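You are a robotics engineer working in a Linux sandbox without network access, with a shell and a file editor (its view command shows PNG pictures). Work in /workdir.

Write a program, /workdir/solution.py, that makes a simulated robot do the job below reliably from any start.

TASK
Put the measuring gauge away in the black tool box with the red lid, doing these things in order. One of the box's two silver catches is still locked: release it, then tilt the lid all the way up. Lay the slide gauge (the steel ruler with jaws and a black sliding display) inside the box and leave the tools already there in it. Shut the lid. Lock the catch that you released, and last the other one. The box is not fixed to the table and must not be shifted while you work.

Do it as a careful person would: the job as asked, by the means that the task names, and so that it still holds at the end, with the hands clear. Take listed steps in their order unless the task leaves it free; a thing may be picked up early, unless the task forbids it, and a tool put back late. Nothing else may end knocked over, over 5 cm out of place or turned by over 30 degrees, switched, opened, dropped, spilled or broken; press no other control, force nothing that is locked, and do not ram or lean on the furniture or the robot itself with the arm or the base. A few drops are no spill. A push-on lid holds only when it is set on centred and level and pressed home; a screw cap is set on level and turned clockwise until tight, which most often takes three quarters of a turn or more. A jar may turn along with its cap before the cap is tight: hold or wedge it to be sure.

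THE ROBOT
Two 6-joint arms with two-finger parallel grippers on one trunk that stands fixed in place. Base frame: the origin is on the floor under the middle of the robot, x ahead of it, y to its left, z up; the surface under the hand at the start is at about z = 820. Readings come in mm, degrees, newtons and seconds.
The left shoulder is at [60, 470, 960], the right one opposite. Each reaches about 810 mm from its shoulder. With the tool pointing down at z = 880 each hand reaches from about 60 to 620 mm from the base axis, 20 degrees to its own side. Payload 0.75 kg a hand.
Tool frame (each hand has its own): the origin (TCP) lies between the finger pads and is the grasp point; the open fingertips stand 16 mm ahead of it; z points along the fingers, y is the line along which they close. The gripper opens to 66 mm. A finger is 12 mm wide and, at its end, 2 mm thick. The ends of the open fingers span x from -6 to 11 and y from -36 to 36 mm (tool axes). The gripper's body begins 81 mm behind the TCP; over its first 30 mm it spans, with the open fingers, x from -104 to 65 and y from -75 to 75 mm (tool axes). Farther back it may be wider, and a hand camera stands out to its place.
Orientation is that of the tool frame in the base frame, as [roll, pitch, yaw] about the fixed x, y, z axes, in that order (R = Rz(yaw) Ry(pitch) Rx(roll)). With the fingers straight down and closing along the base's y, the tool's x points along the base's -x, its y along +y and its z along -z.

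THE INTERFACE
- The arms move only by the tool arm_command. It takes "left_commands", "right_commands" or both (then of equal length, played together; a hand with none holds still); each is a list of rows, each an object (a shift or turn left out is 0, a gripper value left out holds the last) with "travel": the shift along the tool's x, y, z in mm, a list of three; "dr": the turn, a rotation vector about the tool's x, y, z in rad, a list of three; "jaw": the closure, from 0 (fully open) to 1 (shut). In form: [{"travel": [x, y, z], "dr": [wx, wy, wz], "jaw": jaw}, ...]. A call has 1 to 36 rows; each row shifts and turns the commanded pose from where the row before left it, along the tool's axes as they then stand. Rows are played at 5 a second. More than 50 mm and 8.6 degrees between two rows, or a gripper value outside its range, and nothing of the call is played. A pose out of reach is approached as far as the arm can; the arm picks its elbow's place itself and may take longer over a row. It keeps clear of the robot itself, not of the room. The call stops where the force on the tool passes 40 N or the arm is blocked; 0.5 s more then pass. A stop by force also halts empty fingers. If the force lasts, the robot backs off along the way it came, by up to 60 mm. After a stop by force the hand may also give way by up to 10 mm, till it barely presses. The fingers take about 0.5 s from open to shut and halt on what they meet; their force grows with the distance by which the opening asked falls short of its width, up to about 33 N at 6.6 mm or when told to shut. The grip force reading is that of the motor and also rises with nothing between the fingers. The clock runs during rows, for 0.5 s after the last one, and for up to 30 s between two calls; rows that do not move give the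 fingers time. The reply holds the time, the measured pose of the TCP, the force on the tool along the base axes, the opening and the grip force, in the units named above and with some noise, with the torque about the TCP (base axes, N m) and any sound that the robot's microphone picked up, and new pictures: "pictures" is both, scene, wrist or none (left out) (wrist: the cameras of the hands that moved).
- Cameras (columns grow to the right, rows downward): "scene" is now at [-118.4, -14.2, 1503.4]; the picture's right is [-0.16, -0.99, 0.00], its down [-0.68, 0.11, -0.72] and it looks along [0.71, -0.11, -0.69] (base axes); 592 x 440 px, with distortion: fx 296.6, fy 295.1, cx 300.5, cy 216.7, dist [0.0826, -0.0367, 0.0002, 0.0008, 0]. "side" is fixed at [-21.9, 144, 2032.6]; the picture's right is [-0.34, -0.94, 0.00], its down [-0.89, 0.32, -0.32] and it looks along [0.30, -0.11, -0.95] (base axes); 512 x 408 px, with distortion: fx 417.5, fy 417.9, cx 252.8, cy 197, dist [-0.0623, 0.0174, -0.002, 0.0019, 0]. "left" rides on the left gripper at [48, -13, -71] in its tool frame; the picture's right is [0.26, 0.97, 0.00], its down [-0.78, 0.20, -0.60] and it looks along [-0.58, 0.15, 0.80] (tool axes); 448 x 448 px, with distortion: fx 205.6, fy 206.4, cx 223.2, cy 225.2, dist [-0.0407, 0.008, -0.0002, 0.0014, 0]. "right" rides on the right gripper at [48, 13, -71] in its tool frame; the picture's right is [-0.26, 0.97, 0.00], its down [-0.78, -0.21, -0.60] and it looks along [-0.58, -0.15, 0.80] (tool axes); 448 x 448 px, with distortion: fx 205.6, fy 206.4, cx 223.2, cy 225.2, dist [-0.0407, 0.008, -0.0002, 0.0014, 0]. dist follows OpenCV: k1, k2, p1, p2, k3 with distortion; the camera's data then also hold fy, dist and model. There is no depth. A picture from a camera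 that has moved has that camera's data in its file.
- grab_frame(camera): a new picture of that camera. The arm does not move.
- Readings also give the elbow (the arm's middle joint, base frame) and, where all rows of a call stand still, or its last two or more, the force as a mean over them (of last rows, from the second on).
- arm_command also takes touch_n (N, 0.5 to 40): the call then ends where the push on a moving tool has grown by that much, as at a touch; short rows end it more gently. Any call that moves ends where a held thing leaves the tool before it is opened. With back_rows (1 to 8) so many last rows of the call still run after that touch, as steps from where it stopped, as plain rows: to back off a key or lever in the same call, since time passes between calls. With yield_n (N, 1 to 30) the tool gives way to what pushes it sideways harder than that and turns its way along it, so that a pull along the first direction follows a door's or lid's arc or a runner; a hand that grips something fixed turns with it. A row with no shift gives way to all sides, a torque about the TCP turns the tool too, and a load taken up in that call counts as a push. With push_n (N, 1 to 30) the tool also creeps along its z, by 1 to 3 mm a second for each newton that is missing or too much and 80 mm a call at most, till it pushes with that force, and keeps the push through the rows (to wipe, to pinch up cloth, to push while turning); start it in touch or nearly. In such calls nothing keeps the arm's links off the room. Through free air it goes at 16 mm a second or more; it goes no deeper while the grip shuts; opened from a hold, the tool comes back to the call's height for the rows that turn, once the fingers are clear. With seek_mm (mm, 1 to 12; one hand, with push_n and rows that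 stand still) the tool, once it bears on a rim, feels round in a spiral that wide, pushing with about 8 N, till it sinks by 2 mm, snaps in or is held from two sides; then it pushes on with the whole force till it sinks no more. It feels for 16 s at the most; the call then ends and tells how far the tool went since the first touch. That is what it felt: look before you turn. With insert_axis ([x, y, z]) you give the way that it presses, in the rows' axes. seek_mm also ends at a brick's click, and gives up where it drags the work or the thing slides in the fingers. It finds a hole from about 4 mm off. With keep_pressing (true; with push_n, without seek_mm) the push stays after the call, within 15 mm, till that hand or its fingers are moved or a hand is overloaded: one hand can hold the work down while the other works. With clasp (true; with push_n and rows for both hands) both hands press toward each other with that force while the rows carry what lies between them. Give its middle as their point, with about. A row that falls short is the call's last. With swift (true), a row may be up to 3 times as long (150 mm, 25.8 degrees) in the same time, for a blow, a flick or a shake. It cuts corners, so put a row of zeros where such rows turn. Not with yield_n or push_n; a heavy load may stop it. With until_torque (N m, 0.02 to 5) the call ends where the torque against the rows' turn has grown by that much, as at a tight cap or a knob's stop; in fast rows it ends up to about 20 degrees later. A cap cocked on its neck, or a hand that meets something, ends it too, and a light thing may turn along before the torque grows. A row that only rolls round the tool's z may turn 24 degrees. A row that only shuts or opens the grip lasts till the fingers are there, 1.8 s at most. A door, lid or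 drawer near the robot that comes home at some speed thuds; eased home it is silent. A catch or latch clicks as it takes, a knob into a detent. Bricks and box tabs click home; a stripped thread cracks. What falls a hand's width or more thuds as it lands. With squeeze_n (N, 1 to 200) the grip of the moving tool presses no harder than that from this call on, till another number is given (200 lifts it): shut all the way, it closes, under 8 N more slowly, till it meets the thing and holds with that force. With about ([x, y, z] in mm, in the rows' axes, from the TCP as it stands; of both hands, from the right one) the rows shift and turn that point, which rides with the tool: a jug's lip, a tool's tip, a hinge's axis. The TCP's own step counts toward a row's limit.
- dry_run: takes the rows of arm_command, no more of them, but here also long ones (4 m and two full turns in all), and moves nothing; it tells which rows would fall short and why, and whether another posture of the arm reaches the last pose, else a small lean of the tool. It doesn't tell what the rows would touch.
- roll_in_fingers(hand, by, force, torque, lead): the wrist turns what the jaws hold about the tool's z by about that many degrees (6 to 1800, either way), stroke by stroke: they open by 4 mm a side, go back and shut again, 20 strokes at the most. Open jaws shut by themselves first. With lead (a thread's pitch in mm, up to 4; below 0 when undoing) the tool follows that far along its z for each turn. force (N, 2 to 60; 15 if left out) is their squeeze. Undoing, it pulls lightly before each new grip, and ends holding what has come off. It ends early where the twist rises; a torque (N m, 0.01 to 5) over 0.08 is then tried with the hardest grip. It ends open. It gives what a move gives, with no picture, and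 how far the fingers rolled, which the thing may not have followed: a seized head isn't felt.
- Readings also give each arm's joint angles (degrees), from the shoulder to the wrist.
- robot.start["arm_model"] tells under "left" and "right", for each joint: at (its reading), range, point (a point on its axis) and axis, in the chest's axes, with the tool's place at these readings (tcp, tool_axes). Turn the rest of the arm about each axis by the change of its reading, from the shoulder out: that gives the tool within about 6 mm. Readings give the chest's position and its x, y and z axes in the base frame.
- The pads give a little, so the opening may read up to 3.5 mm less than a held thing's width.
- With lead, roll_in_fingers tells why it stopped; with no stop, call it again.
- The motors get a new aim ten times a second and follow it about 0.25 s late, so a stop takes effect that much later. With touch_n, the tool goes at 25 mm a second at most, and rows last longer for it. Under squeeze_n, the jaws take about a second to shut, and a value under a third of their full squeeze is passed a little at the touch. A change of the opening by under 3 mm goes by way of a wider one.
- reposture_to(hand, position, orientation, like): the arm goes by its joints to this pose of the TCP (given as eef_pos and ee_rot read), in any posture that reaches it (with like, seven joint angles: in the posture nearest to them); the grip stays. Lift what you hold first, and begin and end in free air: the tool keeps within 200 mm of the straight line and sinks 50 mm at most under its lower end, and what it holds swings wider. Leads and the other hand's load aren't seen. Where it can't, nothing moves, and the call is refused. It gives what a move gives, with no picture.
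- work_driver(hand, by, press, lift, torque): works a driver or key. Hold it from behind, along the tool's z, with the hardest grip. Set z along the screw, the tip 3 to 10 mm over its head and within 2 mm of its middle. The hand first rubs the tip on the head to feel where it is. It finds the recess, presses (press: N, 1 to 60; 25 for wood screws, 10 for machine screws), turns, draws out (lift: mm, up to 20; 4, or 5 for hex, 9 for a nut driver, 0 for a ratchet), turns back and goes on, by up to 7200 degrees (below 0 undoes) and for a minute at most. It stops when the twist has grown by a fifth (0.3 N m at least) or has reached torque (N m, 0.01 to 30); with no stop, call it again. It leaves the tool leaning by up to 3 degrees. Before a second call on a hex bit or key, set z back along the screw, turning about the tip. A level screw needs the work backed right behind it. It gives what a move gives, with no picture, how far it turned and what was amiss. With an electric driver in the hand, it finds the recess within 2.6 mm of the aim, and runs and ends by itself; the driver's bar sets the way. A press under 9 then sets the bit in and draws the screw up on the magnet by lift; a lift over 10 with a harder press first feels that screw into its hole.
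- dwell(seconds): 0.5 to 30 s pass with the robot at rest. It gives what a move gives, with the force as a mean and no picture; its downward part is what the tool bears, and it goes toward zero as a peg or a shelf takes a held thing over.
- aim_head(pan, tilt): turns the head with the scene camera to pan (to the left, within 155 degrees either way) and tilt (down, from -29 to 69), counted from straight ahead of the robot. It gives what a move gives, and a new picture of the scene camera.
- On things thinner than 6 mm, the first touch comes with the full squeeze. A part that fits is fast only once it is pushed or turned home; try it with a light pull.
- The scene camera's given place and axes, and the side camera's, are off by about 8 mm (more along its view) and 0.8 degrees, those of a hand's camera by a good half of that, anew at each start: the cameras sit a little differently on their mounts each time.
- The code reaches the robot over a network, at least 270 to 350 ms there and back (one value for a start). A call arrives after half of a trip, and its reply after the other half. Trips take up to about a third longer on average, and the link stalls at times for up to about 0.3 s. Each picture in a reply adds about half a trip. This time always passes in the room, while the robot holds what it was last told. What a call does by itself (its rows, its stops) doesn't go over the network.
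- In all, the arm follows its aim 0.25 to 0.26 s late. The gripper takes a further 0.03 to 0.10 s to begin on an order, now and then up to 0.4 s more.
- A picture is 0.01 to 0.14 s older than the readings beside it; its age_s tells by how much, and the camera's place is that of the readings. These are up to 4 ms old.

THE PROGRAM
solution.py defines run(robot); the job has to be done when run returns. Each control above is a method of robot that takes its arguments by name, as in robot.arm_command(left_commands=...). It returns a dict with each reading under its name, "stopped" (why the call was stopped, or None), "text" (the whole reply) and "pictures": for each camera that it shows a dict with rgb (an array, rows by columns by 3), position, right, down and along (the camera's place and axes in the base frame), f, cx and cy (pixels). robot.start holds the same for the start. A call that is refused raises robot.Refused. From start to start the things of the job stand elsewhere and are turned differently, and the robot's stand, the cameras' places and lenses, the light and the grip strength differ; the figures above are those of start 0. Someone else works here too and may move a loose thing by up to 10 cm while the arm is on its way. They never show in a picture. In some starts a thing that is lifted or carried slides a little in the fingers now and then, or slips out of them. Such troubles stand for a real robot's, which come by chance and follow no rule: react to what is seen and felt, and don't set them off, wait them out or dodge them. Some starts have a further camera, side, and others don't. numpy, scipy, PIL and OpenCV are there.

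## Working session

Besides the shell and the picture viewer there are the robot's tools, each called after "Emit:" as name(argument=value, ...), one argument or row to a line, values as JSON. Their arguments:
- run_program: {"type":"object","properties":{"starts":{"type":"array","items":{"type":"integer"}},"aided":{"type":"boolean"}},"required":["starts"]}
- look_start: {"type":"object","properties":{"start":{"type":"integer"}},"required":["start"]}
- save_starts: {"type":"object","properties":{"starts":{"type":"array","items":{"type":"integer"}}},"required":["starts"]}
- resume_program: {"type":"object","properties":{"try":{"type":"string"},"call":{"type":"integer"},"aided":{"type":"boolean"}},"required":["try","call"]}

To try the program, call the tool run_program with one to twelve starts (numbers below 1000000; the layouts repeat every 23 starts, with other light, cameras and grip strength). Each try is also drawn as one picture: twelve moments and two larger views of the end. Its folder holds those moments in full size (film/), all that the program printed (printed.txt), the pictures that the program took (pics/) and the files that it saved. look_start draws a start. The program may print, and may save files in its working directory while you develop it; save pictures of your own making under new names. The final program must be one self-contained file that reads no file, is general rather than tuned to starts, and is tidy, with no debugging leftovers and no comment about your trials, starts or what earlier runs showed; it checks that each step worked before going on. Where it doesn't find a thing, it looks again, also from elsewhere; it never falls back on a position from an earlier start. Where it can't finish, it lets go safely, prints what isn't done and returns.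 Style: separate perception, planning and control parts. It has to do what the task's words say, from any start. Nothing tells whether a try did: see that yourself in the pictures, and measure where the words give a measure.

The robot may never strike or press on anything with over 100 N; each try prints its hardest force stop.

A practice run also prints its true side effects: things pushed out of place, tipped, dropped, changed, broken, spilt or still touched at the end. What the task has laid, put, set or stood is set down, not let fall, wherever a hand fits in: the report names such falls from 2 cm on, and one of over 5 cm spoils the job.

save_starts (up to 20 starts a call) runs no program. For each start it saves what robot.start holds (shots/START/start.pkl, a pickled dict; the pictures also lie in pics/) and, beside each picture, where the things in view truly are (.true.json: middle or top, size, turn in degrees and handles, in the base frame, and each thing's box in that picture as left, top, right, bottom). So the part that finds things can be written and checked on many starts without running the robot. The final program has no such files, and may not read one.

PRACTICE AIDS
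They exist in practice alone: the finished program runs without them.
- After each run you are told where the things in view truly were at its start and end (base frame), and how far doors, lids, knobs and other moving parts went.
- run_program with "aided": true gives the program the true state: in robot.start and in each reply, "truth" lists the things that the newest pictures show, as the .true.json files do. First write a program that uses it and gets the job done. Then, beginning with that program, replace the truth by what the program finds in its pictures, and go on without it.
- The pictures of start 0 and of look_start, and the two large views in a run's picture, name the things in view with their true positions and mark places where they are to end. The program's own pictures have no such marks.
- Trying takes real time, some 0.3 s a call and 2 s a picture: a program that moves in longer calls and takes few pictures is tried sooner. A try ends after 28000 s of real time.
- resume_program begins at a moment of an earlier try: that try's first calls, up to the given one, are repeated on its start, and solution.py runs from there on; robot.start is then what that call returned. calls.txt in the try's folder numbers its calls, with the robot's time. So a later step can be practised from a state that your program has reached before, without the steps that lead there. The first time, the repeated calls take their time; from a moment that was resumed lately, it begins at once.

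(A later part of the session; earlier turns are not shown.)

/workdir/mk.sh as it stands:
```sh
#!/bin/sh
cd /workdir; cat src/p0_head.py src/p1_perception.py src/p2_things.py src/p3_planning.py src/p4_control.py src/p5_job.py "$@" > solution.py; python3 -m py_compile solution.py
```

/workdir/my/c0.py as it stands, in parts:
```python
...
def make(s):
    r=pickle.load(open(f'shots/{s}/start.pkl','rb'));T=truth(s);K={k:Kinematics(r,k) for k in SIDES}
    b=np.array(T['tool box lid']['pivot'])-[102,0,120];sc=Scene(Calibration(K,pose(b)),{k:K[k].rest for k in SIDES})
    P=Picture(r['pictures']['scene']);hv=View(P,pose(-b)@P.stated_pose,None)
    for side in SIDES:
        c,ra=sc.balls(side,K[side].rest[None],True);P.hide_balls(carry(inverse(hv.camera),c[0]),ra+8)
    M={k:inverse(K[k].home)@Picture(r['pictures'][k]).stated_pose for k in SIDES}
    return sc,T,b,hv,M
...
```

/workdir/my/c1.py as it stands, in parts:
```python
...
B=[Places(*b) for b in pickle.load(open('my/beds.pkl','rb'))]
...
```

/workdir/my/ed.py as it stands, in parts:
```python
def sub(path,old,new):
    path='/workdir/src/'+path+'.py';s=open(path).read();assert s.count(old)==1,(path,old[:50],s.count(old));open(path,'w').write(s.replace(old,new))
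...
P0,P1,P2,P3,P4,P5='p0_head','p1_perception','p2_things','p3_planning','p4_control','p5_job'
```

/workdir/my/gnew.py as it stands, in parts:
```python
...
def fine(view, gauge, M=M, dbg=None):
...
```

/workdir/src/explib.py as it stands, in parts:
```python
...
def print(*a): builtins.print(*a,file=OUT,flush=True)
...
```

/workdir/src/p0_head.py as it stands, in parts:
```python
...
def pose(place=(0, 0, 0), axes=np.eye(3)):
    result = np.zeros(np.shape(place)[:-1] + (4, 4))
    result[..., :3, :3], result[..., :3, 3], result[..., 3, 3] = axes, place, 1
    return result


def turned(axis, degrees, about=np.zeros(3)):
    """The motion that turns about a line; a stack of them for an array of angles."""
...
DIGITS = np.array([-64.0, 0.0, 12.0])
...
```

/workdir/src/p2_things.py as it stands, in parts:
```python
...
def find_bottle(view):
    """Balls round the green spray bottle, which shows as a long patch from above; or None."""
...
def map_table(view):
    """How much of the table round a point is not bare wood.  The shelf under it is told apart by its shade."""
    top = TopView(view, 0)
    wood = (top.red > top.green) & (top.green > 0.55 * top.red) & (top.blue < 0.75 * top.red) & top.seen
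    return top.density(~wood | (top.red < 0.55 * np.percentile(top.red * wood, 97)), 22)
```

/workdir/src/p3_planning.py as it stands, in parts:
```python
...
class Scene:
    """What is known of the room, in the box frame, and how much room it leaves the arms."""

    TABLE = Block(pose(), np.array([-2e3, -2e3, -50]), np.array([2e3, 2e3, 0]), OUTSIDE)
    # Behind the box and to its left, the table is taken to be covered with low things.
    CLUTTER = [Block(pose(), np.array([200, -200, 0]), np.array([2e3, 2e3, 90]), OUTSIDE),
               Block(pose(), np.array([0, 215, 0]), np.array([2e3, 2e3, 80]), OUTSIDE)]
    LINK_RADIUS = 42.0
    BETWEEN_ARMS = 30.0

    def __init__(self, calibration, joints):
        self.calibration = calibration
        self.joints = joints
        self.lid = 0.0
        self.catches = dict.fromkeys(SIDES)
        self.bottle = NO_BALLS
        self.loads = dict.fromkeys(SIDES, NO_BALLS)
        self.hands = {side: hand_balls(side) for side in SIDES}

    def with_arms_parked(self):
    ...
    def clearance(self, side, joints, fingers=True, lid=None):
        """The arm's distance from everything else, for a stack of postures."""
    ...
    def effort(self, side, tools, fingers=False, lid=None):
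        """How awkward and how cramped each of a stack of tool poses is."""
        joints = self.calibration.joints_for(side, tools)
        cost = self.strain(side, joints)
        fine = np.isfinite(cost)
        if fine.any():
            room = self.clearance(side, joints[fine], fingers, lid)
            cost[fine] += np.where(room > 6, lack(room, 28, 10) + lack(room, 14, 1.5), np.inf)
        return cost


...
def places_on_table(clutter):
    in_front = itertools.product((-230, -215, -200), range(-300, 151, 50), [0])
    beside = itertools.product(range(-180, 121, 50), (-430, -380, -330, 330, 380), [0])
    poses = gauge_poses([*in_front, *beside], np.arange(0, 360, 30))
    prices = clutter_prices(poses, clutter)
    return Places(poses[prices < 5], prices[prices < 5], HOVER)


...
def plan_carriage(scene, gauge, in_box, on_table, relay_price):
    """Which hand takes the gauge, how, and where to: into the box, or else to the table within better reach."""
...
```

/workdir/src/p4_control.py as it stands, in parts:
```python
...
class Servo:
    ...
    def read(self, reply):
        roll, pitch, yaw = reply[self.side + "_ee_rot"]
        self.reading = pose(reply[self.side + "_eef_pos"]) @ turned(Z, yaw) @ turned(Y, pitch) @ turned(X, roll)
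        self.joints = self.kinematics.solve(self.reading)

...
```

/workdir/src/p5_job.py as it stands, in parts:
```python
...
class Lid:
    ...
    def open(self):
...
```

```bash
cd /workdir && cat src/p5_job.py src/x_log.py; cat my/c1.py
```

```text
# ======================================================================================
# The job
# ======================================================================================

LOCKED_BELOW, RELEASED_ABOVE = 5.0, 45.0
PLAY = 3.0
ATTEMPTS = 3


class LidHand:
    """An open hand that carries the lid along a stroke.  Its angle is None while it is clear of the lid."""

    def __init__(self, rig, stroke, angle_of_rest):
        self.rig, self.stroke, self.side = rig, stroke, stroke.side
        self.angle, self.angle_of_rest = None, angle_of_rest

    def wait_at(self, angle):
        self.rig.travel(self.side, self.stroke.at(angle, STAND_OFF))

    def engage(self, angle):
        """Slides the fingers round the lid from their place of waiting."""
        rig, side, at = self.rig, self.side, self.stroke.at
        rig.move(side, [at(angle, 45)])
        rig.sight_box(side, [rig.scene.lid] * (0 < rig.scene.lid < LID_OPEN))
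        rig.move(side, [at(angle, 38)], GENTLE)
        rig.settle(side, at(angle, 38), 2.5)
        self.angle = angle
        rig.move(side, [at(angle, 8)], EASY)
        rig.move(side, [at(angle)], GENTLE)

    def swing(self, end):
        for angle in np.linspace(self.angle, end, int(abs(end - self.angle) / 15) + 3)[1:]:
            self.rig.move(self.side, self.stroke.arc(self.angle, angle), EASY if angle > PLAY else CREEPING)
            self.angle = angle
        self.rig.settle(self.side, self.stroke.at(end), 5)

    def leave(self):
        angle, self.angle = self.angle, None
        self.rig.move(self.side, [self.stroke.at(angle, STAND_OFF)])

    def finish(self):
        """Brings the lid to where it rests by itself, and leaves it."""
        self.swing(self.angle_of_rest)
        self.rig.scene.lid = max(self.angle_of_rest, 0.0)
        self.leave()
        self.rig.calibration.box_may_have_moved(2)


class Catches:
    def __init__(self, rig):
        self.rig, self.angles = rig, rig.scene.catches
        self.released = None

    def inspect(self, catch):
        """Looks at a catch from above, and gives its angle."""
        rig, self.angles[catch] = self.rig, None
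        rig.park(other_side(catch))
        for tool in catch_lookouts(rig.scene, catch):
            rig.travel(catch, tool)
            rig.grip(catch, OPEN)
            view = rig.look(catch)
            angle, score = measure_catch(view.picture, view.camera, catch)
            if is_good(view.fit) and score > 0.4:
                self.angles[catch] = angle
                return angle
        raise Trouble(f"the {catch} catch cannot be made out")

    def free_lid(self):
        """Finds out which catch holds the lid, and releases it."""
        for catch in reversed(SIDES):
            if self.angles[catch] is None:
                self.inspect(catch)
        self.released = self.released or min(SIDES, key=self.angles.get)
        for catch in SIDES:
            if self.angles[catch] < RELEASED_ABOVE:
                self.release(catch)

    def release(self, catch):
        rig = self.rig
        rig.park(other_side(catch))
        stroke, angle = plan_release(rig.scene, catch), self.angles[catch]
        side = stroke.side
        rig.travel(side, stroke.at(0, 45))
        rig.grip(side, SHUT)
        rig.move(side, [stroke.at(angle, rise=14)])
        rig.sight_box(side)
        rig.move(side, [stroke.at(angle, rise=6)], GENTLE)
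        rig.move(side, [stroke.at(angle)], GENTLE)
        for start, end in itertools.pairwise(np.linspace(angle, CATCH_OPEN - 3, 5)):
            rig.move(side, stroke.arc(start, end), GENTLE)
        rig.move(side, [pose(-25 * X) @ stroke.at(CATCH_OPEN, rise=15), stroke.at(CATCH_OPEN, 80)])
        rig.calibration.box_may_have_moved(2)
        if self.inspect(catch) < RELEASED_ABOVE:
            raise Trouble(f"the {catch} catch does not open")

    def lock(self, catch):
        rig = self.rig
        rig.park(other_side(catch))
        for overtravel in (4, 8):
            stroke = plan_lock(rig.scene, catch)
            side = stroke.side
            rig.travel(side, stroke.at(80, 50))
            rig.sight_box(side)
            rig.grip(side, SHUT)
            rig.move(side, [pose(-22 * X) @ stroke.at(80)])
            rig.settle(side, pose(-22 * X) @ stroke.at(80))
            rig.move(side, [stroke.at(80), stroke.at(70)], GENTLE)
            rig.sounds.clear()
            for start, end in itertools.pairwise([70, 55, 40, 26, 17, *range(12, -overtravel, -3)]):
                rig.move(side, stroke.arc(start, end), GENTLE)
                if end < 20 and any("click" in sound for sound in rig.sounds):
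                    break
            rig.move(side, [pose(-40 * X) @ stroke.at(10)])
            rig.calibration.box_may_have_moved(2)
            if self.inspect(catch) < LOCKED_BELOW:
                return
        raise Trouble(f"the {catch} catch does not lock")


class Lid:
    def __init__(self, rig):
        self.rig, self.scene = rig, rig.scene
        self.hands = []

    def note(self, fit):
        if not is_good(fit):
            raise Trouble("the lid cannot be made out")
        self.scene.lid = 0.0 if fit.lid < 2 else LID_OPEN if fit.lid > LID_OPEN - 5 else float(fit.lid)
        return self.scene.lid

    def measure(self, side, *likely):
        """Looks which of the likely angles the lid is near, and gives its angle."""
        fit = self.rig.look(side, likely).fit
        return self.note(fit if is_good(fit) else self.rig.look_with_head(RIM_Z * Z, likely).fit)

    def lifter_and_fork(self):
        strokes = plan_lid(self.scene.with_arms_parked())
        return [LidHand(self.rig, stroke, angle) for stroke, angle in zip(strokes, (-PLAY, LID_OPEN))]

    def open(self):
        if self.scene.lid == LID_OPEN:
            return
        lifter, fork = self.hands = self.lifter_and_fork()
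        for hand, angle in ((fork, HANDOVER), (lifter, -PLAY)):
            hand.wait_at(angle)
            self.rig.sight_box(hand.side)
        lifter.engage(-PLAY)
        lifter.swing(HANDOVER)
        if self.measure(fork.side, HANDOVER, 0) < HANDOVER - 7:
            raise Trouble("the lid does not come up")
        fork.engage(self.scene.lid)
        lifter.swing(HANDOVER - 7)
        lifter.leave()
        fork.finish()
        if self.measure(fork.side, LID_OPEN, 0) != LID_OPEN:
            raise Trouble("the lid does not stay open")

    def shut(self):
        if self.scene.lid == 0:
            return
        if self.scene.lid != LID_OPEN:
            raise Trouble("something keeps the lid ajar")
        fork, lifter = self.hands = self.lifter_and_fork()[::-1]
        self.rig.park(lifter.side)
        fork.wait_at(LID_OPEN)
        self.rig.sight_box(fork.side)
        lifter.wait_at(HANDOVER - 7)
        fork.engage(LID_OPEN)
        fork.swing(HANDOVER)
        angle = self.measure(lifter.side, HANDOVER - 4, 0, LID_OPEN)
        if not 0 < angle < 2 * HANDOVER:
            fork.leave()
            raise Trouble("the lid has not followed the hand")
        lifter.engage(angle - PLAY)
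        lifter.swing(angle + 4)
        fork.leave()
        lifter.finish()
        if self.measure(lifter.side, 0) != 0:
            raise Trouble("the lid does not go down fully")

    def let_go(self):
        """The hand that came last leaves; the other one does not let the lid fall."""
        engaged = [hand for hand in self.hands if hand.angle is not None]
        for hand in engaged[1:]:
            hand.leave()
        for hand in engaged[:1]:
            hand.finish()


class Gauge:
    MOST_ROUNDS = 10

    def __init__(self, rig):
        self.rig, self.scene = rig, rig.scene
        self.side = self.grasp = self.origin = None

    def overlook(self, spot):
        side, tool = plan_overlook(self.scene, spot, {side: self.rig.mount(side) for side in SIDES})
        self.rig.park(other_side(side))
        self.rig.travel(side, tool)
        return self.rig.look(side)

    def views(self, side):
        """Ever more views in which the gauge may show, beginning with that of a hand which was near it."""
        if side:
            yield self.rig.look(side)
        self.rig.park(*SIDES)
        for y in (-300, 300):
            yield self.rig.look_with_head(y * Y)
        for spot in ((0, 0), (-80, -400), (80, -330), (-200, -100), (-200, 100), (-80, 330)):
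            with contextlib.suppress(Trouble):
                yield self.overlook(spot)

    def search(self, side=None):
        for view in self.views(side):
            gauge = find_gauge(view)
            if gauge is not None:
                return gauge
        raise Trouble("the gauge is nowhere to be seen")

    def hold(self, grasp):
        """Notes how the hand holds the gauge; None if it does not."""
        self.grasp, balls = grasp, gauge_balls()
        self.scene.loads[self.side] = (NO_BALLS if grasp is None else
                                       np.c_[carry(inverse(grasp), balls[:, :3]), balls[:, 3]])

    def close_in(self, gauge, tool):
        """Lowers the hand to a pose of the gauge's frame.  Gives the gauge's pose, or None if it lies elsewhere."""
        rig, side = self.rig, self.side
        for rise, leeway, pace in ((24, 40, STEADY), (4, 15, GENTLE), (-2, 8, GENTLE)):
            seen = find_gauge(rig.look(side), carry(gauge, DIGITS)[2])
            if (seen is None or apart(gauge @ tool, seen @ tool) > leeway
                    or not np.isfinite(self.scene.effort(side, [seen @ tool]))):
                rig.move(side, [backed(gauge @ tool, *HOVER)])
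                return None
            gauge = seen
            rig.move(side, [backed(gauge @ tool, rise=rise)], pace, pressing=rise < 0)
        return gauge

    def hover(self, side, tool):
        self.side = side
        self.rig.park(other_side(side))
        self.rig.travel(side, backed(tool, *HOVER))

    def rake(self, gauge, side, start, end):
        rig = self.rig
        self.hover(side, gauge @ start)
        gauge = self.close_in(gauge, start)
        if gauge is not None:
            rig.move(side, [gauge @ end], GENTLE, pressing=True)
            rig.move(side, [backed(gauge @ end, *HOVER)], EASY)

    def pick(self, gauge, side, grasp):
        """Takes the gauge up, and tells whether that worked."""
        rig = self.rig
        self.hover(side, gauge @ grasp)
        gauge = self.close_in(gauge, grasp)
        if gauge is None:
            return False
        rig.grip(side, SHUT)
        if abs(rig.opening(side) - SLIDER_WIDTH) < 5:
            self.origin = Places(gauge[None], np.zeros(1), HOVER)
            self.hold(grasp)
        else:
            rig.grip(side, OPEN)
        rig.move(side, [backed(gauge @ grasp, rise=15)], GENTLE)
        rig.move(side, [backed(gauge @ grasp, *HOVER)])
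        return self.grasp is not None

    def check_grasp(self):
        """Looks how the gauge now sits in the fingers, between which it can only slide and pivot."""
        view, tool = self.rig.look(self.side), self.rig.tool(self.side)
        expected = tool @ inverse(self.grasp)
        seen = find_gauge(view, carry(expected, DIGITS)[2], yaw_of(expected[:3, 0]) + np.arange(-4, 5, 2))
        if seen is None or np.linalg.norm(carry(inverse(seen) @ tool, FINGERTIP) - DIGITS) > 50:
            raise Trouble("the gauge has shifted too far in the fingers")
        self.hold(self.grasp @ nudge(step_between(self.grasp, inverse(seen) @ tool) * [1, 0, 1, 0, 1, 0]))

    def lay(self, places):
        """Carries the gauge to one of the places, or back if it has come to sit unfit for them."""
        self.check_grasp()
        for _ in range(ATTEMPTS):
            place, approach = plan_laying(self.scene, self.side, self.grasp, (places, self.origin))
            tool = place @ self.grasp
            self.rig.travel(self.side, backed(tool, *approach))
            self.check_grasp()
            if apart(tool, place @ self.grasp) < 12:
                return self.set_down(tool, approach)
        raise Trouble("the gauge keeps sliding in the fingers")

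    def set_down(self, tool, approach):
        rig, side = self.rig, self.side
        rig.settle(side, backed(tool, *approach), 5)
        rig.move(side, [backed(tool, *OVER_THE_FLOOR)])
        rig.move(side, [backed(tool, rise=10)], GENTLE)
        with contextlib.suppress(Stopped):
            rig.move(side, [backed(tool, rise=-6)], GENTLE, pressing=True)
        self.hold(None)
        rig.grip(side, AJAR)
        rig.move(side, [backed(tool, *OVER_THE_FLOOR)], EASY)
        rig.settle(side, backed(tool, *OVER_THE_FLOOR), 6)
        rig.move(side, [backed(tool, *approach)])
        rig.grip(side, OPEN)

    def stow(self):
        gauge = self.search()
        if is_in_box(gauge):
            return
        self.rig.park(*SIDES)
        table = map_table(self.rig.look_with_head(gauge[:3, 3] / 2))
        on_table, in_box = places_on_table(table), places_in_box(map_box_floor(self.overlook((-10, 0))))
        relay_price = RELAY_PRICE
        for _ in range(self.MOST_ROUNDS):
            raking = plan_rake(self.scene, gauge, table)
            try:
                if raking:
                    self.rake(gauge, *raking)
                else:
                    side, grasp, places = plan_carriage(self.scene, gauge, in_box, on_table, relay_price)
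                    if self.pick(gauge, side, grasp):
                        self.lay(places)
                        relay_price += RELAY_PRICE
            except Slipped:
                self.hold(None)
                self.rig.grip(self.side, OPEN)
            gauge = self.search(self.side)
            if is_in_box(gauge):
                return
        raise Trouble("the gauge cannot be got into the box")

    def let_go(self):
        """Puts the gauge back where it was taken up, if a hand holds it."""
        if self.grasp is not None:
            tool = self.origin.poses[0] @ self.grasp
            try:
                self.hover(self.side, tool)
                self.set_down(tool, HOVER)
            except Slipped:
                self.hold(None)


class Job:
    def __init__(self, robot):
        self.rig = Rig(robot)
        self.catches, self.lid, self.gauge = Catches(self.rig), Lid(self.rig), Gauge(self.rig)

    def attempt(self, step):
        """Does a step.  After a trouble it lets go, looks how things stand, and begins the step anew."""
        for tries_left in reversed(range(ATTEMPTS)):
            try:
                return step(self)
            except Trouble:
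                self.let_go()
                if not tries_left:
                    raise
                self.survey()

    def let_go(self):
        for _ in range(ATTEMPTS):
            with contextlib.suppress(Trouble):
                self.lid.let_go()
                self.gauge.let_go()
                return self.stand_back()

    def stand_back(self):
        """Parks both hands, the one that has more room first."""
        rig = self.rig
        for side in sorted(SIDES, key=lambda side: -rig.scene.clearance(side, rig.scene.joints[side][None])[0]):
            rig.park(side)
            rig.grip(side, OPEN)

    def survey(self):
        """Finds the box and its lid anew."""
        rig, lids = self.rig, (0, LID_OPEN)
        rig.calibration.box_may_have_moved(20)
        fit = rig.look_with_head(RIM_Z * Z, lids).fit
        if not is_good(fit):
            rig.calibration.box_found_at(rig.search_box())
            fit = rig.head_view(lids).fit
        if self.lid.note(fit) == 0:
            self.catches.angles.update(dict.fromkeys(SIDES))

    def open_box(self):
        self.catches.free_lid()
        self.lid.open()


STEPS = {
    "release the locked catch": lambda job: job.catches.free_lid(),
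    "tilt the lid up": Job.open_box,
    "lay the gauge in the box": lambda job: job.gauge.stow(),
    "shut the lid": lambda job: job.lid.shut(),
    "lock the released catch": lambda job: job.catches.lock(job.catches.released),
    "lock the other catch": lambda job: job.catches.lock(other_side(job.catches.released)),
    "take the hands clear": Job.stand_back,
}


def run(robot):
    not_done = list(STEPS)
    try:
        job = Job(robot)
        for name, step in STEPS.items():
            job.attempt(step)
            not_done.remove(name)
    except Trouble as trouble:
        print(f"Given up, as {trouble}. Not done: {', '.join(not_done)}.")
import pickle,builtins,sys,time,traceback
LOG=[];OUT=open('out.txt','w');NCALL=[0]
def fm(x):
    if isinstance(x,np.ndarray): return str(np.round(x,1).tolist()).replace(' ','')
    return round(float(x),2) if isinstance(x,(float,np.floating)) else x
def say(*a): builtins.print(*map(fm,a),file=OUT,flush=True)
def where():
    st=[f for f in traceback.extract_stack() if f.name not in('where','_take','_view','send','play','_play','run','_run','<module>','travel_to_posture','<lambda>','attempt','_tr') and 'solution' in f.filename]
    return '>'.join(f.name for f in st[-3:])
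TR={}
def truthline(r):
    for t in r.get('truth',[]):TR[t['name']]=t
    if 'truth' not in r: return ''
    T={t['name']:t for t in r['truth']}
    return ' '.join('%s%s'%(n[0],T[n]['now']) for n in('left catch','right catch','tool box lid') if n in T)+' '+' '.join('%d,%d'%tuple(T[n]['pivot'][:2]) for n in('left catch','right catch') if n in T)+(' G%d,%d,%d'%tuple(T['slide gauge']['centre'])+' y%s t%s'%(T['slide gauge']['yaw'],T['slide gauge']['tilt']) if 'slide gauge' in T else '')
_take0=Rig.take
def _take(self,reply):
    NCALL[0]+=1;_take0(self,reply)
    if reply.get('heard') or reply['stopped']: say('   !!',NCALL[0],reply.get('heard'),reply['stopped'])
    extra=[l[:150] for l in reply['text'].split('\n') if l and not l.startswith(('t:','left_','right_','chest','head pan','left joints','right joints','stops so','heard'))]
    if extra: say('   ??',extra)
Rig.take=_take
_play0=Rig.play
def _play(self,side,postures,pace,pressing=False):
    _play0(self,side,postures,pace,pressing);s=self.servos[side]
    tip=carry(self.tool(side),FINGERTIP);want=carry(self.calibration.tool(side,postures[-1]),FINGERTIP)
    LOG.append(dict(n=NCALL[0],kind='move',side=side,q=s.joints,want=postures[-1],cmd=s.kinematics.solve(s.aim),falling=s.falling,tool=self.tool(side),truth=self.reply.get('truth'),where=where()))
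    say(NCALL[0],where(),side[0],tip.round().astype(int),'e',tip-want,'F',np.round(self.reply[side+'_contact_force']).astype(int),'el%d'%np.degrees(s.joints[2]),truthline(self.reply))
Rig.play=_play
_view0=Rig.view
def _view(self,picture,camera_of,arms,lid_doubt):
    side=other_side(arms[0]) if len(arms)==1 else None
    a=carry(self.tool(side),FINGERTIP) if side else camera_of()[:3,3];c0=camera_of();cal0=(self.calibration.state.copy(),self.calibration.spread.copy())
    v=_view0(self,picture,camera_of,arms,lid_doubt)
    b=carry(self.tool(side),FINGERTIP) if side else camera_of()[:3,3]
    LOG.append(dict(n=NCALL[0],kind='view',side=side,pic=self.reply['pictures'][side or 'scene'],hidden=np.packbits(picture.hidden),camera=v.camera,camera0=c0,cal0=cal0,first_box=self.calibration.first_box,joints=dict(self.scene.joints),mount=self.mount(side) if side else None,opening=self.opening(side) if side else 0,fit=tuple(v.fit),lid=self.scene.lid,lid_doubt=lid_doubt,catches=dict(self.scene.catches),box=self.calibration.box(),tool=self.tool(side) if side else None,truth=self.reply.get('truth'),where=where()))
    say(NCALL[0],where(),'VIEW',(side or 'h')[0],'fit %.2f %d lid %.1f jump'%(v.fit.share,v.fit.count,v.fit.lid),b-a,'box',self.calibration.box()[:2,3],'%.1f'%yaw_of(self.calibration.box()[:3,0]))
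    return v
Rig.view=_view
def traced(name,show):
    f=globals()[name]
    def g(*a,**k):
        r=f(*a,**k);say('   ',name,*show(r));return r
    globals()[name]=g
traced('measure_catch',lambda r:r)
traced('fit_mount',lambda r:(r[0][:3,3],r[1]))
traced('find_gauge',lambda g:[None] if g is None else (carry(g,DIGITS),yaw_of(g[:3,0]),'tilt',np.degrees(g[2,:2])))
traced('plan_carriage',lambda c:(c.side,'point',c.grasp[:3,2]*10,'x',c.grasp[:3,0]*10,'to',c.places.approach))
traced('plan_laying',lambda c:(c[0][:3,3],yaw_of(c[0][:3,0])))
_hold0=Gauge.hold
def _hold(self,g):
    _hold0(self,g)
    if g is not None: say('    hold tip',carry(g,FINGERTIP),'point',np.degrees(np.arcsin(g[:2,2])))
Gauge.hold=_hold
traced('find_bottle',lambda b:[b[0,:2]] if b is not None else [None])
traced('plan_rake',lambda r:[r and (r[0],fm(carry(r[1],FINGERTIP)),fm(carry(r[2],FINGERTIP)))])
traced('plan_route',lambda r:[len(r),'elbows',np.degrees(r[:,2]).round()])
def _tr(self,m):
    Exception.__init__(self,m);say('   TROUBLE',NCALL[0],where(),m[:150])
Trouble.__init__=_tr
_grip0=Rig.grip
def _grip(self,side,*a,**k):
    _grip0(self,side,*a,**k);say(NCALL[0],'grip',a,self.opening(side),self.reply[side+'_grasp_force'],carry(self.tool(side),FINGERTIP),truthline(self.reply))
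Rig.grip=_grip
_run=run
def run(robot):
    t=time.process_time();LOG.append(dict(kind='start',n=0,start={k:v for k,v in robot.start.items() if k!='pictures'}))
    try:_run(robot)
    except Exception: say('CRASH',traceback.format_exc()[-900:]);print('CRASH')
    finally: say('cpu',time.process_time()-t);pickle.dump(LOG,open('log.pkl','wb'))
exec(open('my/c0.py').read().split("if __name__")[0])
import os
if not os.path.exists('my/beds.pkl') or 'fresh' in sys.argv:
    B=[]
    for run in sorted(glob.glob('runs/012*')):
        o=[e for e in views(run[5:]) if 'overlook' in e['where']][0];B.append(tuple(places_in_box(map_box_floor(o['view']))))
    pickle.dump(B,open('my/beds.pkl','wb'));print([len(b[0]) for b in B])
B=[Places(*b) for b in pickle.load(open('my/beds.pkl','rb'))]
c0=cheapest;CO=[]
def cheapest(o,c,w):
    o=list(o)
    if 'gauge' in w: CO[:]=[round(float(x[0]),1) for x in o]
    return c0(o,c,w)
def go(sc,side,tool=None):
    q=sc.calibration.kinematics[side].rest if tool is None else sc.calibration.joints_for(side,tool)
    try: r=plan_route(sc,side,q,35);f=''
    except Trouble: r=plan_route(sc,side,q,12);f='TIGHT'
    sc.joints[side]=q;return f+'(%d e%d)'%(len(r),np.degrees(r[1:,2]).min())
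def trial(s,seed):
    rng=np.random.default_rng([s,seed]);sc,T,b,hv,M=make(s);sc.lid=105;sc.catches={'left':70,'right':70};g=T['slide gauge'];t=time.time()
    bo=find_bottle(hv);sc.bottle=NO_BALLS if bo is None else bo;tm=map_table(hv);table=places_on_table(tm);beds=B[rng.integers(len(B))]
    G0=G=pose(np.array([*g['centre'][:2],820])-b)@turned(Z,g['yaw'])@pose([0,19,0])
    if seed:
        sc.calibration.state[12:24]=rng.normal(size=12)*np.tile(Calibration.OFFSET_DOUBT,2)
        for _ in range(100):
            G=pose(heading(rng.uniform(0,360))*rng.uniform(30,100))@G0@turned(Z,rng.uniform(-35,35));pts=carry(G,gauge_balls()[:,:3])
            if tm(pts[None]).max()<.4 and np.all(np.abs(pts[:,1])>225) and all(np.linalg.norm(pts[:,:2]-k[:2],axis=1).min()>55 for k in sc.bottle):break
    o=['NOBOTTLE']*(bo is None)+[s,seed,b[:2].astype(int),(carry(G,DIGITS)[:2]).astype(int),int(yaw_of(G[:3,0]))]
    try:
      for n in range(4):
        rk=plan_rake(sc,G,tm)
        if rk: o+=['RAKE',rk[0],rk[1][2,:3].round(2),go(sc,rk[0],backed(G@rk[1],*HOVER)),E(sc,rk[0],[G@rk[1]])];d=(rk[2]-rk[1])[1,3];G=G@pose((d-7*np.sign(d))*Y);o+=[round(d)];continue
        side,grasp,places=plan_carriage(sc,G,beds,table,RELAY_PRICE*(n+1));o+=['|',list(CO),side[0],int(round(np.degrees(np.arcsin(grasp[0,2])))),'+-'[int(grasp[0,0]<0)]]
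        go(sc,other_side(side));o+=[go(sc,side,backed(G@grasp,*HOVER)),E(sc,side,[G@grasp])[2:]];load(sc,side,grasp)
        grasp=grasp@nudge(rng.normal(size=6)*[1.5,.5,1,.01,.02,.01])
        G,ap=plan_laying(sc,side,grasp,(places,table));o+=['->',carry(G,GRASP_X*X)[:2].round().astype(int),round(yaw_of(G[:3,0])),go(sc,side,backed(G@grasp,*ap)),E(sc,side,[G@grasp,backed(G@grasp,*OVER_THE_FLOOR)])[2:]];load(sc,side,None)
        if is_in_box(G): go(sc,side);break
    except Trouble as e: o+=['FAIL',e]
    print(*o,'%.0fs'%(time.time()-t),flush=True)
if __name__=='__main__':
    for seed in eval(sys.argv[2]):
        for s in eval(sys.argv[1]): trial(s,seed)
```

```bash
cd /workdir && cat my/c0.py | head -30; cat > my/m1.py <<'E'
exec(open('my/c1.py').read().split("if __name__=='__main__'")[0])
import resource,tracemalloc
s=17
sc,T,b,hv,M=make(s);sc.lid=105;sc.catches={'left':70,'right':70}
bo=find_bottle(hv);sc.bottle=bo;tm=map_table(hv);table=places_on_table(tm)
G=pose([-20.5,-256.4,0])@turned(Z,-44.5)@pose(-DIGITS*[1,1,0])
print(resource.getrusage(0).ru_maxrss/1e3,len(table.poses),[len(b.poses) for b in B])
for beds in B[:3]:
    t=time.time();c=plan_carriage(sc,G,beds,table,9);print(CO,c.side,c.places.approach,time.time()-t,resource.getrusage(0).ru_maxrss/1e3)
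E
OMP_NUM_THREADS=1 timeout 500 python3 my/m1.py; free -m
```

```text
# choices of the catch and lid planners on all layouts
exec(open('my/lib.py').read());from lay import truth
def make(s):
    r=pickle.load(open(f'shots/{s}/start.pkl','rb'));T=truth(s);K={k:Kinematics(r,k) for k in SIDES}
    b=np.array(T['tool box lid']['pivot'])-[102,0,120];sc=Scene(Calibration(K,pose(b)),{k:K[k].rest for k in SIDES})
    P=Picture(r['pictures']['scene']);hv=View(P,pose(-b)@P.stated_pose,None)
    for side in SIDES:
        c,ra=sc.balls(side,K[side].rest[None],True);P.hide_balls(carry(inverse(hv.camera),c[0]),ra+8)
    M={k:inverse(K[k].home)@Picture(r['pictures'][k]).stated_pose for k in SIDES}
    return sc,T,b,hv,M
def E(sc,side,tools,**k):
    q=sc.calibration.joints_for(side,np.array(tools));return '%s e%d r%d'%(side[0],np.degrees(q[:,2]).min(),sc.clearance(side,q,False,**k).min())
if __name__=='__main__':
  for s in range(23):
    sc,T,b,hv,M=make(s);sc.catches={'left':0,'right':70};o=[]
    for c in SIDES: o+=[E(sc,c,catch_lookouts(sc,c)[:1])]
    r=plan_release(sc,'left');o+=['rel',E(sc,r.side,[r.at(0,45),r.at(0),r.at(70)]),r.price];sc.catches['left']=70
    l,f=plan_lid(sc);o+=['lift',E(sc,l.side,[l.at(0),l.at(0,70)]),l.price,'fork',E(sc,f.side,[f.at(19)],lid=19),E(sc,f.side,[f.at(105)],lid=105),round(f.price,2),'lock']
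    for c in SIDES: a=plan_lock(sc,c);o+=[E(sc,a.side,[a.at(80,45),a.at(80),a.at(0)]),a.price]
    sc.lid=105;side,t=plan_overlook(sc,(-10,0),M,'right');o+=['over',E(sc,side,[t])]
    print(s,b[:2].astype(int),*o)
128.424 202 [669, 508, 599, 604, 743, 515, 665, 766, 608, 515, 659, 641]
[28.5, 16.2] right (0.0, 75.0) 7.245785713195801 1312.156
[inf, 16.8] right (0.0, 75.0) 5.054643154144287 1312.156
[46.0, 16.2] right (0.0, 75.0) 5.497630596160889 1312.156
               total        used        free      shared  buff/cache   available
Mem:            3984         435        3265          13         506        3549
Swap:              0           0           0
```

```bash
cd /workdir/my && cat ed.py && python3 - <<'E'
from ed import *
sub(P3,"""            room = self.clearance(side, joints[fine], fingers, lid)
""","""            batches = np.array_split(joints[fine], fine.sum() // self.BATCH + 1)
            room = np.concatenate([self.clearance(side, batch, fingers, lid) for batch in batches])
""")
sub(P3,"""    BETWEEN_ARMS = 30.0
""","""    BETWEEN_ARMS = 30.0
    # Postures are judged so many at a time, to spare memory.
    BATCH = 100
""")
E
cd .. && ./mk.sh src/x_log.py && OMP_NUM_THREADS=1 timeout 500 python3 my/m1.py
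```

```text
def sub(path,old,new):
    path='/workdir/src/'+path+'.py';s=open(path).read();assert s.count(old)==1,(path,old[:50],s.count(old));open(path,'w').write(s.replace(old,new))
def between(path,a,b,new):
    path='/workdir/src/'+path+'.py';s=open(path).read();i=s.index(a);j=s.index(b,i) if b else len(s);open(path,'w').write(s[:i]+new+s[j:])
P0,P1,P2,P3,P4,P5='p0_head','p1_perception','p2_things','p3_planning','p4_control','p5_job'
128.452 202 [669, 508, 599, 604, 743, 515, 665, 766, 608, 515, 659, 641]
[28.5, 16.2] right (0.0, 75.0) 4.278326988220215 128.452
[inf, 16.8] right (0.0, 75.0) 3.0140109062194824 128.452
[46.0, 16.2] right (0.0, 75.0) 3.6231439113616943 128.452
```

```bash
cd /workdir && cat src/p1_perception.py
```

```text
# ======================================================================================
# Perception: pictures, and the fit of known shapes to them
# ======================================================================================

class Picture:
    """A camera's picture with its lens.  Points are given in the camera's frame."""

    def __init__(self, data):
        self.rgb = np.ascontiguousarray(data["rgb"]).astype(np.float32)
        self.size = np.array(self.rgb.shape[1::-1])
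        self.stated_pose = pose(data["position"],
                                squared_up(np.column_stack([data["right"], data["down"], data["along"]])))
        self.focal = np.array([data["f"], data.get("fy", data["f"])], float)
        self.centre = np.array([data["cx"], data["cy"]], float)
        self.distortion = np.array(data.get("dist", np.zeros(5)), float)
        self.colour = cv2.GaussianBlur(self.rgb, (0, 0), 0.7)
        red, green, blue = cv2.split(self.colour)
        self.redness = (red - np.maximum(green, blue)) / (red + green + 25)
        self.lightness = np.log((red + green + blue) / 3 + 15)
        self.hidden = np.zeros(self.rgb.shape[:2], np.uint8)

    def project(self, points):
        depth = np.maximum(points[..., 2], 1e-3)
        x, y = points[..., 0] / depth, points[..., 1] / depth
        shrink = np.minimum(1.0, 2.5 / (np.hypot(x, y) + 1e-9))
        x, y = x * shrink, y * shrink
        k1, k2, p1, p2, k3 = self.distortion
        r2 = np.minimum(x * x + y * y, 2.5)
        radial = 1 + r2 * (k1 + r2 * (k2 + r2 * k3))
        bent = [x * radial + 2 * p1 * x * y + p2 * (r2 + 2 * x * x),
                y * radial + p1 * (r2 + 2 * y * y) + 2 * p2 * x * y]
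        return np.stack(bent, -1) * self.focal + self.centre

    def across(self, points, sideways):
        """The pixels of points, and the unit directions in which a step sideways takes them."""
        pixels = self.project(points)
        return pixels, unit(self.project(points + 0.1 * unit(sideways)) - pixels)

    def shows(self, pixels):
        inside = np.all((pixels > 3) & (pixels < self.size - 4), axis=-1)
        column, row = np.moveaxis(np.clip(pixels, 0, self.size - 1).astype(int), -1, 0)
        return inside & (self.hidden[row, column] == 0)

    def hide(self, points, margin):
        """Marks what lies behind the hull of these points as hidden."""
        ends = points[np.transpose(np.triu_indices(len(points), 1))]
        dense = np.linspace(ends[:, 0], ends[:, 1], 5).reshape(-1, 3)
        dense = dense[dense[:, 2] > 5]
        if len(dense):
            hull = cv2.convexHull(self.project(dense).astype(np.int32))
            cv2.fillConvexPoly(self.hidden, hull, 1)
            cv2.polylines(self.hidden, [hull], True, 1, 2 * margin)

    def hide_balls(self, centres, radii):
        ahead = centres[:, 2] > radii
        for pixel, radius in zip(self.project(centres[ahead]), self.focal[0] * radii[ahead] / centres[ahead, 2]):
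            cv2.circle(self.hidden, (int(pixel[0]), int(pixel[1])), int(radius) + 1, 1, -1)


def sample(image, pixels):
    """The image's values at a two-dimensional array of pixels."""
    return cv2.remap(image, pixels.astype(np.float32), None, cv2.INTER_LINEAR, borderMode=cv2.BORDER_REPLICATE)


def edge_normals(picture, points, along, outward):
    """The pixels of edge points, and the edges' normals in the picture on the outward side."""
    pixels, tangents = picture.across(points, along)
    normals = tangents[:, ::-1] * [1, -1]
    return pixels, normals * np.sign(np.sum(normals * picture.across(points, outward)[1], 1))[:, None]


def search_across(pixels, normals, reach, strength, least):
    """Looks across each edge for the greatest strength; gives the pixels, and where there is one."""
    offsets = np.linspace(-reach, reach, 41)
    tried = pixels[:, None] + offsets[:, None] * normals[:, None]
    score = strength(tried, normals[:, None]) * (1 - 0.3 * (offsets / max(reach, 6)) ** 2)
    best = score.argmax(1)
    return tried[np.arange(len(best)), best], (score.max(1) > least) & (best > 0) & (best < len(offsets) - 1)


def fit_edges(misses, values, prior, scale, worth):
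    """Robust least squares under a prior (an information matrix); gives values and information."""
    information = prior
    for _ in range(3):
        miss = misses(values)
        slopes = np.column_stack([(misses(values + 1e-4 * e) - miss) / 1e-4 for e in np.eye(len(values))])
        weights = worth / max(1.0, scale) ** 2 / (1 + (miss / scale) ** 2)
        information = prior + slopes.T @ (slopes * weights[:, None])
        values = values - np.linalg.solve(information, slopes.T @ (weights * miss) + prior @ values)
    return values, information


def fit_mount(picture, stated, opening):
    """Where a hand's camera truly sits on its tool, from the outline of the open fingers.

    Gives the camera's pose in the tool's frame, and the share of the outline that fits.
    """
    lines = [np.linspace(a, b, count) for a, b, count in FINGER_OUTLINE]
    along = np.vstack([np.gradient(line, axis=0) for line in lines])
    points, ahead, core = (carry(inverse(stated), np.vstack(both_fingers(p, opening)))
                           for p in (np.vstack(lines), np.vstack(lines) + along, 0 * along + [0, 10, -25]))

    def step_up(pixels, normals, gap=1.0):
        return sample(picture.lightness, pixels + gap * normals) - sample(picture.lightness, pixels - gap * normals)

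    def sharp_step(pixels, normals):
        return (sample(picture.colour, pixels + normals) - sample(picture.colour, pixels - normals)).mean(-1)

    def seen(values):
        return picture.project(carry(inverse(nudge(values)), points))

    normals = edge_normals(picture, points, ahead - points, points - core)[1]
    shifts = np.array(list(itertools.product(np.arange(-18, 18.1, 1.5), repeat=3)))
    contrast = step_up(picture.project(points - shifts[:, None]), normals, 2.5)
    values = np.r_[shifts[np.clip(contrast, 0, 0.4).mean(1).argmax()], 0, 0, 0]
    prior = np.diag(np.repeat([4.5, 0.006], 3) ** -2)
    for reach in (8, 4, 2.5):
        found, good = search_across(seen(values), normals, reach, sharp_step, 4)

        def misses(trial):
            return np.sum((seen(trial) - found) * normals, 1)[good]

        values = fit_edges(misses, values, prior, reach / 5, 2.0)[0]
    return stated @ nudge(values), np.sum(np.abs(misses(values)) < 1) / len(points)


def cast_rays(blocks, eye, rays):
    """For each ray, how many of its lengths it goes, and the paint and face that it meets."""
    depth, paint, face = np.full(len(rays), np.inf), np.full(len(rays), OUTSIDE), np.zeros(len(rays), int)
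    for block in blocks:
        start, way = carry(inverse(block.frame), eye), rays @ block.frame[:3, :3] + 1e-9
        a, b = (block.low - start) / way, (block.high - start) / way
        entries = np.minimum(a, b)
        entry = entries.max(1)
        hit = (entry > 0) & (entry < np.maximum(a, b).min(1)) & (entry < depth)
        depth[hit], paint[hit], face[hit] = entry[hit], block.paint, entries.argmax(1)[hit]
    return depth, paint, face


def block_edges(block, eye, rounded):
    """Points along a block's edges, with their directions.  Upright edges may be rounded."""
    points, along = [], []
    for axis, ends in itertools.product(range(3), itertools.product((False, True), repeat=2)):
        length = block.high[axis] - block.low[axis]
        corner = np.where(np.insert(ends, axis, False), block.high, block.low)
        if length < 3 or (block.paint == LABEL and corner[0] == block.high[0]):
            continue
        if rounded and axis == 2:
            outward = np.sign(corner) * [1, 1, 0]
            middle = corner - BOX_CORNER_RADIUS * outward
            rim = unit(np.cross(Z, middle - carry(inverse(block.frame), eye)))
            corner = middle + BOX_CORNER_RADIUS * rim * np.sign(rim @ outward)
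            if np.any(rim * np.sign(rim @ outward) * outward < 0):
                continue
        margin = 14 if rounded and axis < 2 else 2.5
        spots = np.linspace(margin, length - margin, max(2, int(length / (6 if rounded else 4))))
        points.append(corner + spots[:, None] * np.eye(3)[axis])
        along.append(np.tile(block.frame[:3, axis], (len(spots), 1)))
    return carry(block.frame, np.vstack(points)), np.vstack(along)


Outline = namedtuple("Outline", "points on_lid pixels normals behind ahead")


def box_outline(picture, camera, lid, catches):
    """The box's edges that a camera (its pose in the box frame) sees, and the paint on either side."""
    blocks, eye = box_blocks(lid, catches), camera[:3, 3]
    parts = []
    for index, block in enumerate(blocks):
        if block.paint == UNSURE:
            continue
        points, along = block_edges(block, eye, rounded=index < 2)
        probes = points.copy()
        if index < 2:
            upright = np.abs(along @ block.frame[:3, 2]) > 0.9
            local = carry(inverse(block.frame), points[upright])
            probes[upright] = carry(block.frame, np.c_[np.sign(local[:, :2]) * BOX_HALF, local[:, 2]])
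        parts.append((points, probes, along, np.full(len(points), block.paint == RED)))
    points, probes, along, on_lid = map(np.concatenate, zip(*parts))
    rays = probes - eye
    distance = np.linalg.norm(rays, axis=1)
    aside = unit(np.cross(rays, along)) * (2 * distance / picture.focal[0])[:, None]
    (depth, _, _), (_, behind, face_a), (_, ahead, face_b) = (cast_rays(blocks, eye, rays + k * aside)
                                                              for k in (0, -1, 1))
    pixels, normals = edge_normals(picture, carry(inverse(camera), points),
                                   along @ camera[:3, :3], aside @ camera[:3, :3])
    sees_top = carry(inverse(lid_frame(lid)), eye)[2] > LID_TOP_Z
    crease = (behind == RED) & (face_a != face_b) & sees_top
    for k in (-3, 3):
        crease &= cast_rays(blocks, eye, rays + k * aside)[1] == RED
    keep = ((depth > 1 - 1.5 / distance) & (behind != UNSURE) & (ahead != UNSURE) & ((behind != ahead) | crease)
            & picture.shows(pixels) & (rays @ camera[:3, 2] > 0.5 * distance))
    return Outline(*(item[keep] for item in (points, on_lid, pixels, normals, behind, ahead)))


def outline_strength(picture, outline):
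    """A measure of how much the picture looks, at given pixels, like each edge of the outline."""
    redder = ((outline.ahead == RED) * 1 - (outline.behind == RED))[:, None]
    lighter = ((outline.behind == BLACK) * 1 - (outline.ahead == BLACK))[:, None]

    def strength(pixels, normals):
        def change(image, gap):
            return sample(image, pixels + gap * normals) - sample(image, pixels - gap * normals)

        red_step, light_step = change(picture.redness, 2.5), change(picture.lightness, 2.5)
        is_red = sample(picture.redness, pixels) > 0.2
        likeness = np.select([redder != 0, lighter != 0],
                             [redder * red_step / 0.15, lighter * light_step / 0.4 * ~is_red],
                             np.abs(light_step) / 0.2 * is_red * (np.abs(red_step) < 0.25))
        return np.sqrt(np.linalg.norm(change(picture.colour, 0.75), axis=-1)) * np.clip(likeness, 0, 1)

    return strength


BoxFit = namedtuple("BoxFit", "step spread lid share count")
View = namedtuple("View", "picture camera fit")


def fit_box(picture, camera, spread, lid, lid_doubt, catches):
    """Fits the box's edges, from a guess of the camera's pose in the box frame and its covariance.

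    Gives the step to the camera's true pose with its covariance, the lid's angle, and the share
    and number of edge points that fit.
    """
    prior = np.zeros((7, 7))
    prior[:6, :6], prior[6, 6] = np.linalg.inv(spread), max(lid_doubt, 0.01) ** -2

    def refine(reaches):
        values, information, count, total = np.zeros(7), prior, 0, 1
        for reach in reaches:
            outline = box_outline(picture, camera @ nudge(values[:6]), max(lid + values[6], 0), catches)
            if len(outline.points) < 10:
                return BoxFit(np.zeros(6), spread, lid, 0.0, 0)
            found, good = search_across(outline.pixels, outline.normals, reach,
                                        outline_strength(picture, outline), 2.5)
            drawn_at = max(values[6], -lid)

            def misses(trial):
                points = np.where(outline.on_lid[:, None], carry(lid_frame(trial[6] - drawn_at), outline.points),
                                  outline.points)
                pixels = picture.project(carry(inverse(camera @ nudge(trial[:6])), points))
                return np.sum((pixels - found) * outline.normals, 1)[good]

            values, information = fit_edges(misses, values, prior, reach / 4, 0.25)
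            count, total = int(np.sum(np.abs(misses(values)) < 1)), len(good)
        return BoxFit(values[:6], np.linalg.inv(information)[:6, :6], lid + values[6], count / total, count)

    best = refine((10, 7, 5, 3, 2.5))
    if best.share < 0.85:
        best = max(best, refine((36, 28, 20, 14, 10, 7, 5, 5, 3, 2.5)), key=lambda fit: fit.count)
    return best


def from_above(picture, camera, height, middle, half_size, cell):
    """The points of a level grid (rows along y, columns along x) and their pixels in a picture."""
    xs, ys = (m + np.arange(-h, h, cell) for m, h in zip(middle, half_size))
    points = np.stack([*np.meshgrid(xs, ys), np.full((len(ys), len(xs)), height)], -1)
    return points, picture.project(carry(inverse(camera), points))


def find_shut_box(picture, camera, table_z):
    """The box's rough pose, from the largest red patch at the height of its lid; or None."""
    cell = 4.0
    points, pixels = from_above(picture, camera, table_z + LID_TOP_Z, (500, 0), (500, 800), cell)
    red = ((sample(picture.redness, pixels) > 0.25) & picture.shows(pixels)).astype(np.uint8)
    red = cv2.morphologyEx(red, cv2.MORPH_OPEN, np.ones((5, 5), np.uint8))
    count, labels, stats, _ = cv2.connectedComponentsWithStats(red)
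    if count < 2:
        return None
    patch = points[labels == 1 + stats[1:, cv2.CC_STAT_AREA].argmax()]
    corners = cv2.boxPoints(cv2.minAreaRect(patch[:, :2].astype(np.float32)))
    short, long = sorted([corners[1] - corners[0], corners[2] - corners[1]], key=np.linalg.norm)
    if not (160 < np.linalg.norm(short) < 300 and 340 < np.linalg.norm(long) < 480):
        return None
    middle = corners.mean(0)
    backward = unit(short) * np.sign(short @ (middle - camera[:2, 3]))
    middle = middle + backward * (np.linalg.norm(short) / 2 - BOX_HALF[0])
    return pose([*middle, table_z]) @ turned(Z, yaw_of(backward))


class Calibration:
    """A Kalman filter over the box's pose and the errors of the head's camera and of the arms.

    An arm's error is an offset in each joint, and a slack that holds only near its last picture.
    """

    BOX, HEAD = slice(0, 6), slice(6, 12)
    OFFSETS = {"left": slice(12, 18), "right": slice(18, 24)}
    SLACK = {"left": slice(24, 30), "right": slice(30, 36)}
    BOX_DOUBT = np.array([30, 30, 3, 0.001, 0.001, 0.1])
    HEAD_DOUBT = np.array([7, 7, 11, 0.01, 0.01, 0.01])
    OFFSET_DOUBT = np.radians([0.8, 0.8, 0.8, 2.2, 2.2, 3.2])
    SLACK_DOUBT = np.array([1.5, 1.5, 1.5, 0.006, 0.006, 0.006])

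    def __init__(self, kinematics, box):
        self.kinematics, self.first_box = kinematics, box
        self.state = np.zeros(36)
        self.spread = np.diag(np.r_[self.BOX_DOUBT, self.HEAD_DOUBT, np.tile(self.OFFSET_DOUBT, 2),
                                    np.tile(self.SLACK_DOUBT, 2)] ** 2)

    def box(self, state=None):
        return self.first_box @ nudge((self.state if state is None else state)[self.BOX])

    def head_camera(self, stated, state=None):
        """The head camera's pose in the box frame."""
        state = self.state if state is None else state
        return inverse(self.box(state)) @ stated @ nudge(state[self.HEAD])

    def tool(self, side, joints, state=None):
        """A tool's true pose in the box frame, when its arm reads these joints."""
        state = self.state if state is None else state
        return (inverse(self.box(state)) @ self.kinematics[side].tool(joints + state[self.OFFSETS[side]])
                @ nudge(state[self.SLACK[side]]))

    def joints_for(self, side, goal):
        """The joints that an arm reads when its tool truly is at a pose of the box frame."""
        goal = self.box() @ np.asarray(goal) @ inverse(nudge(self.state[self.SLACK[side]]))
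        return self.kinematics[side].solve(goal) - self.state[self.OFFSETS[side]]

    def fade(self, part, doubt, kept):
        self.state[part] *= kept
        self.spread[part, :] *= kept
        self.spread[:, part] *= kept
        self.spread[part, part] += np.diag((1 - kept ** 2) * doubt ** 2)

    def arm_moved(self, side, distance):
        self.fade(self.SLACK[side], self.SLACK_DOUBT, np.exp(-distance / 400))

    def box_may_have_moved(self, distance):
        self.spread[self.BOX, self.BOX] += np.diag((distance * np.array([1, 1, 0, 0, 0, 0.005])) ** 2)

    def box_found_at(self, box):
        self.first_box = box
        self.fade(self.BOX, self.BOX_DOUBT, 0.0)

    def absorb(self, picture, camera_of, lids, lid_doubt, catches):
        """Learns from the box in a picture, if it fits with one of these angles of the lid.

        camera_of(state) gives the camera's pose in the box frame.
        """
        camera = camera_of(self.state)
        slopes = np.column_stack([step_between(camera, camera_of(self.state + 1e-4 * e)) / 1e-4
                                  for e in np.eye(len(self.state))])
        expected = slopes @ self.spread @ slopes.T + np.diag(np.repeat([0.3, 0.001], 3) ** 2)
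        fit = max((fit_box(picture, camera, expected, lid, lid_doubt, catches) for lid in lids),
                  key=lambda fit: fit.share * fit.count)
        if is_good(fit):
            gain = self.spread @ slopes.T @ np.linalg.inv(expected)
            self.state = self.state + gain @ fit.step
            self.spread = self.spread - gain @ (expected - fit.spread) @ gain.T
        return fit


def is_good(fit):
    return fit.share > 0.55 and fit.count > 40
```

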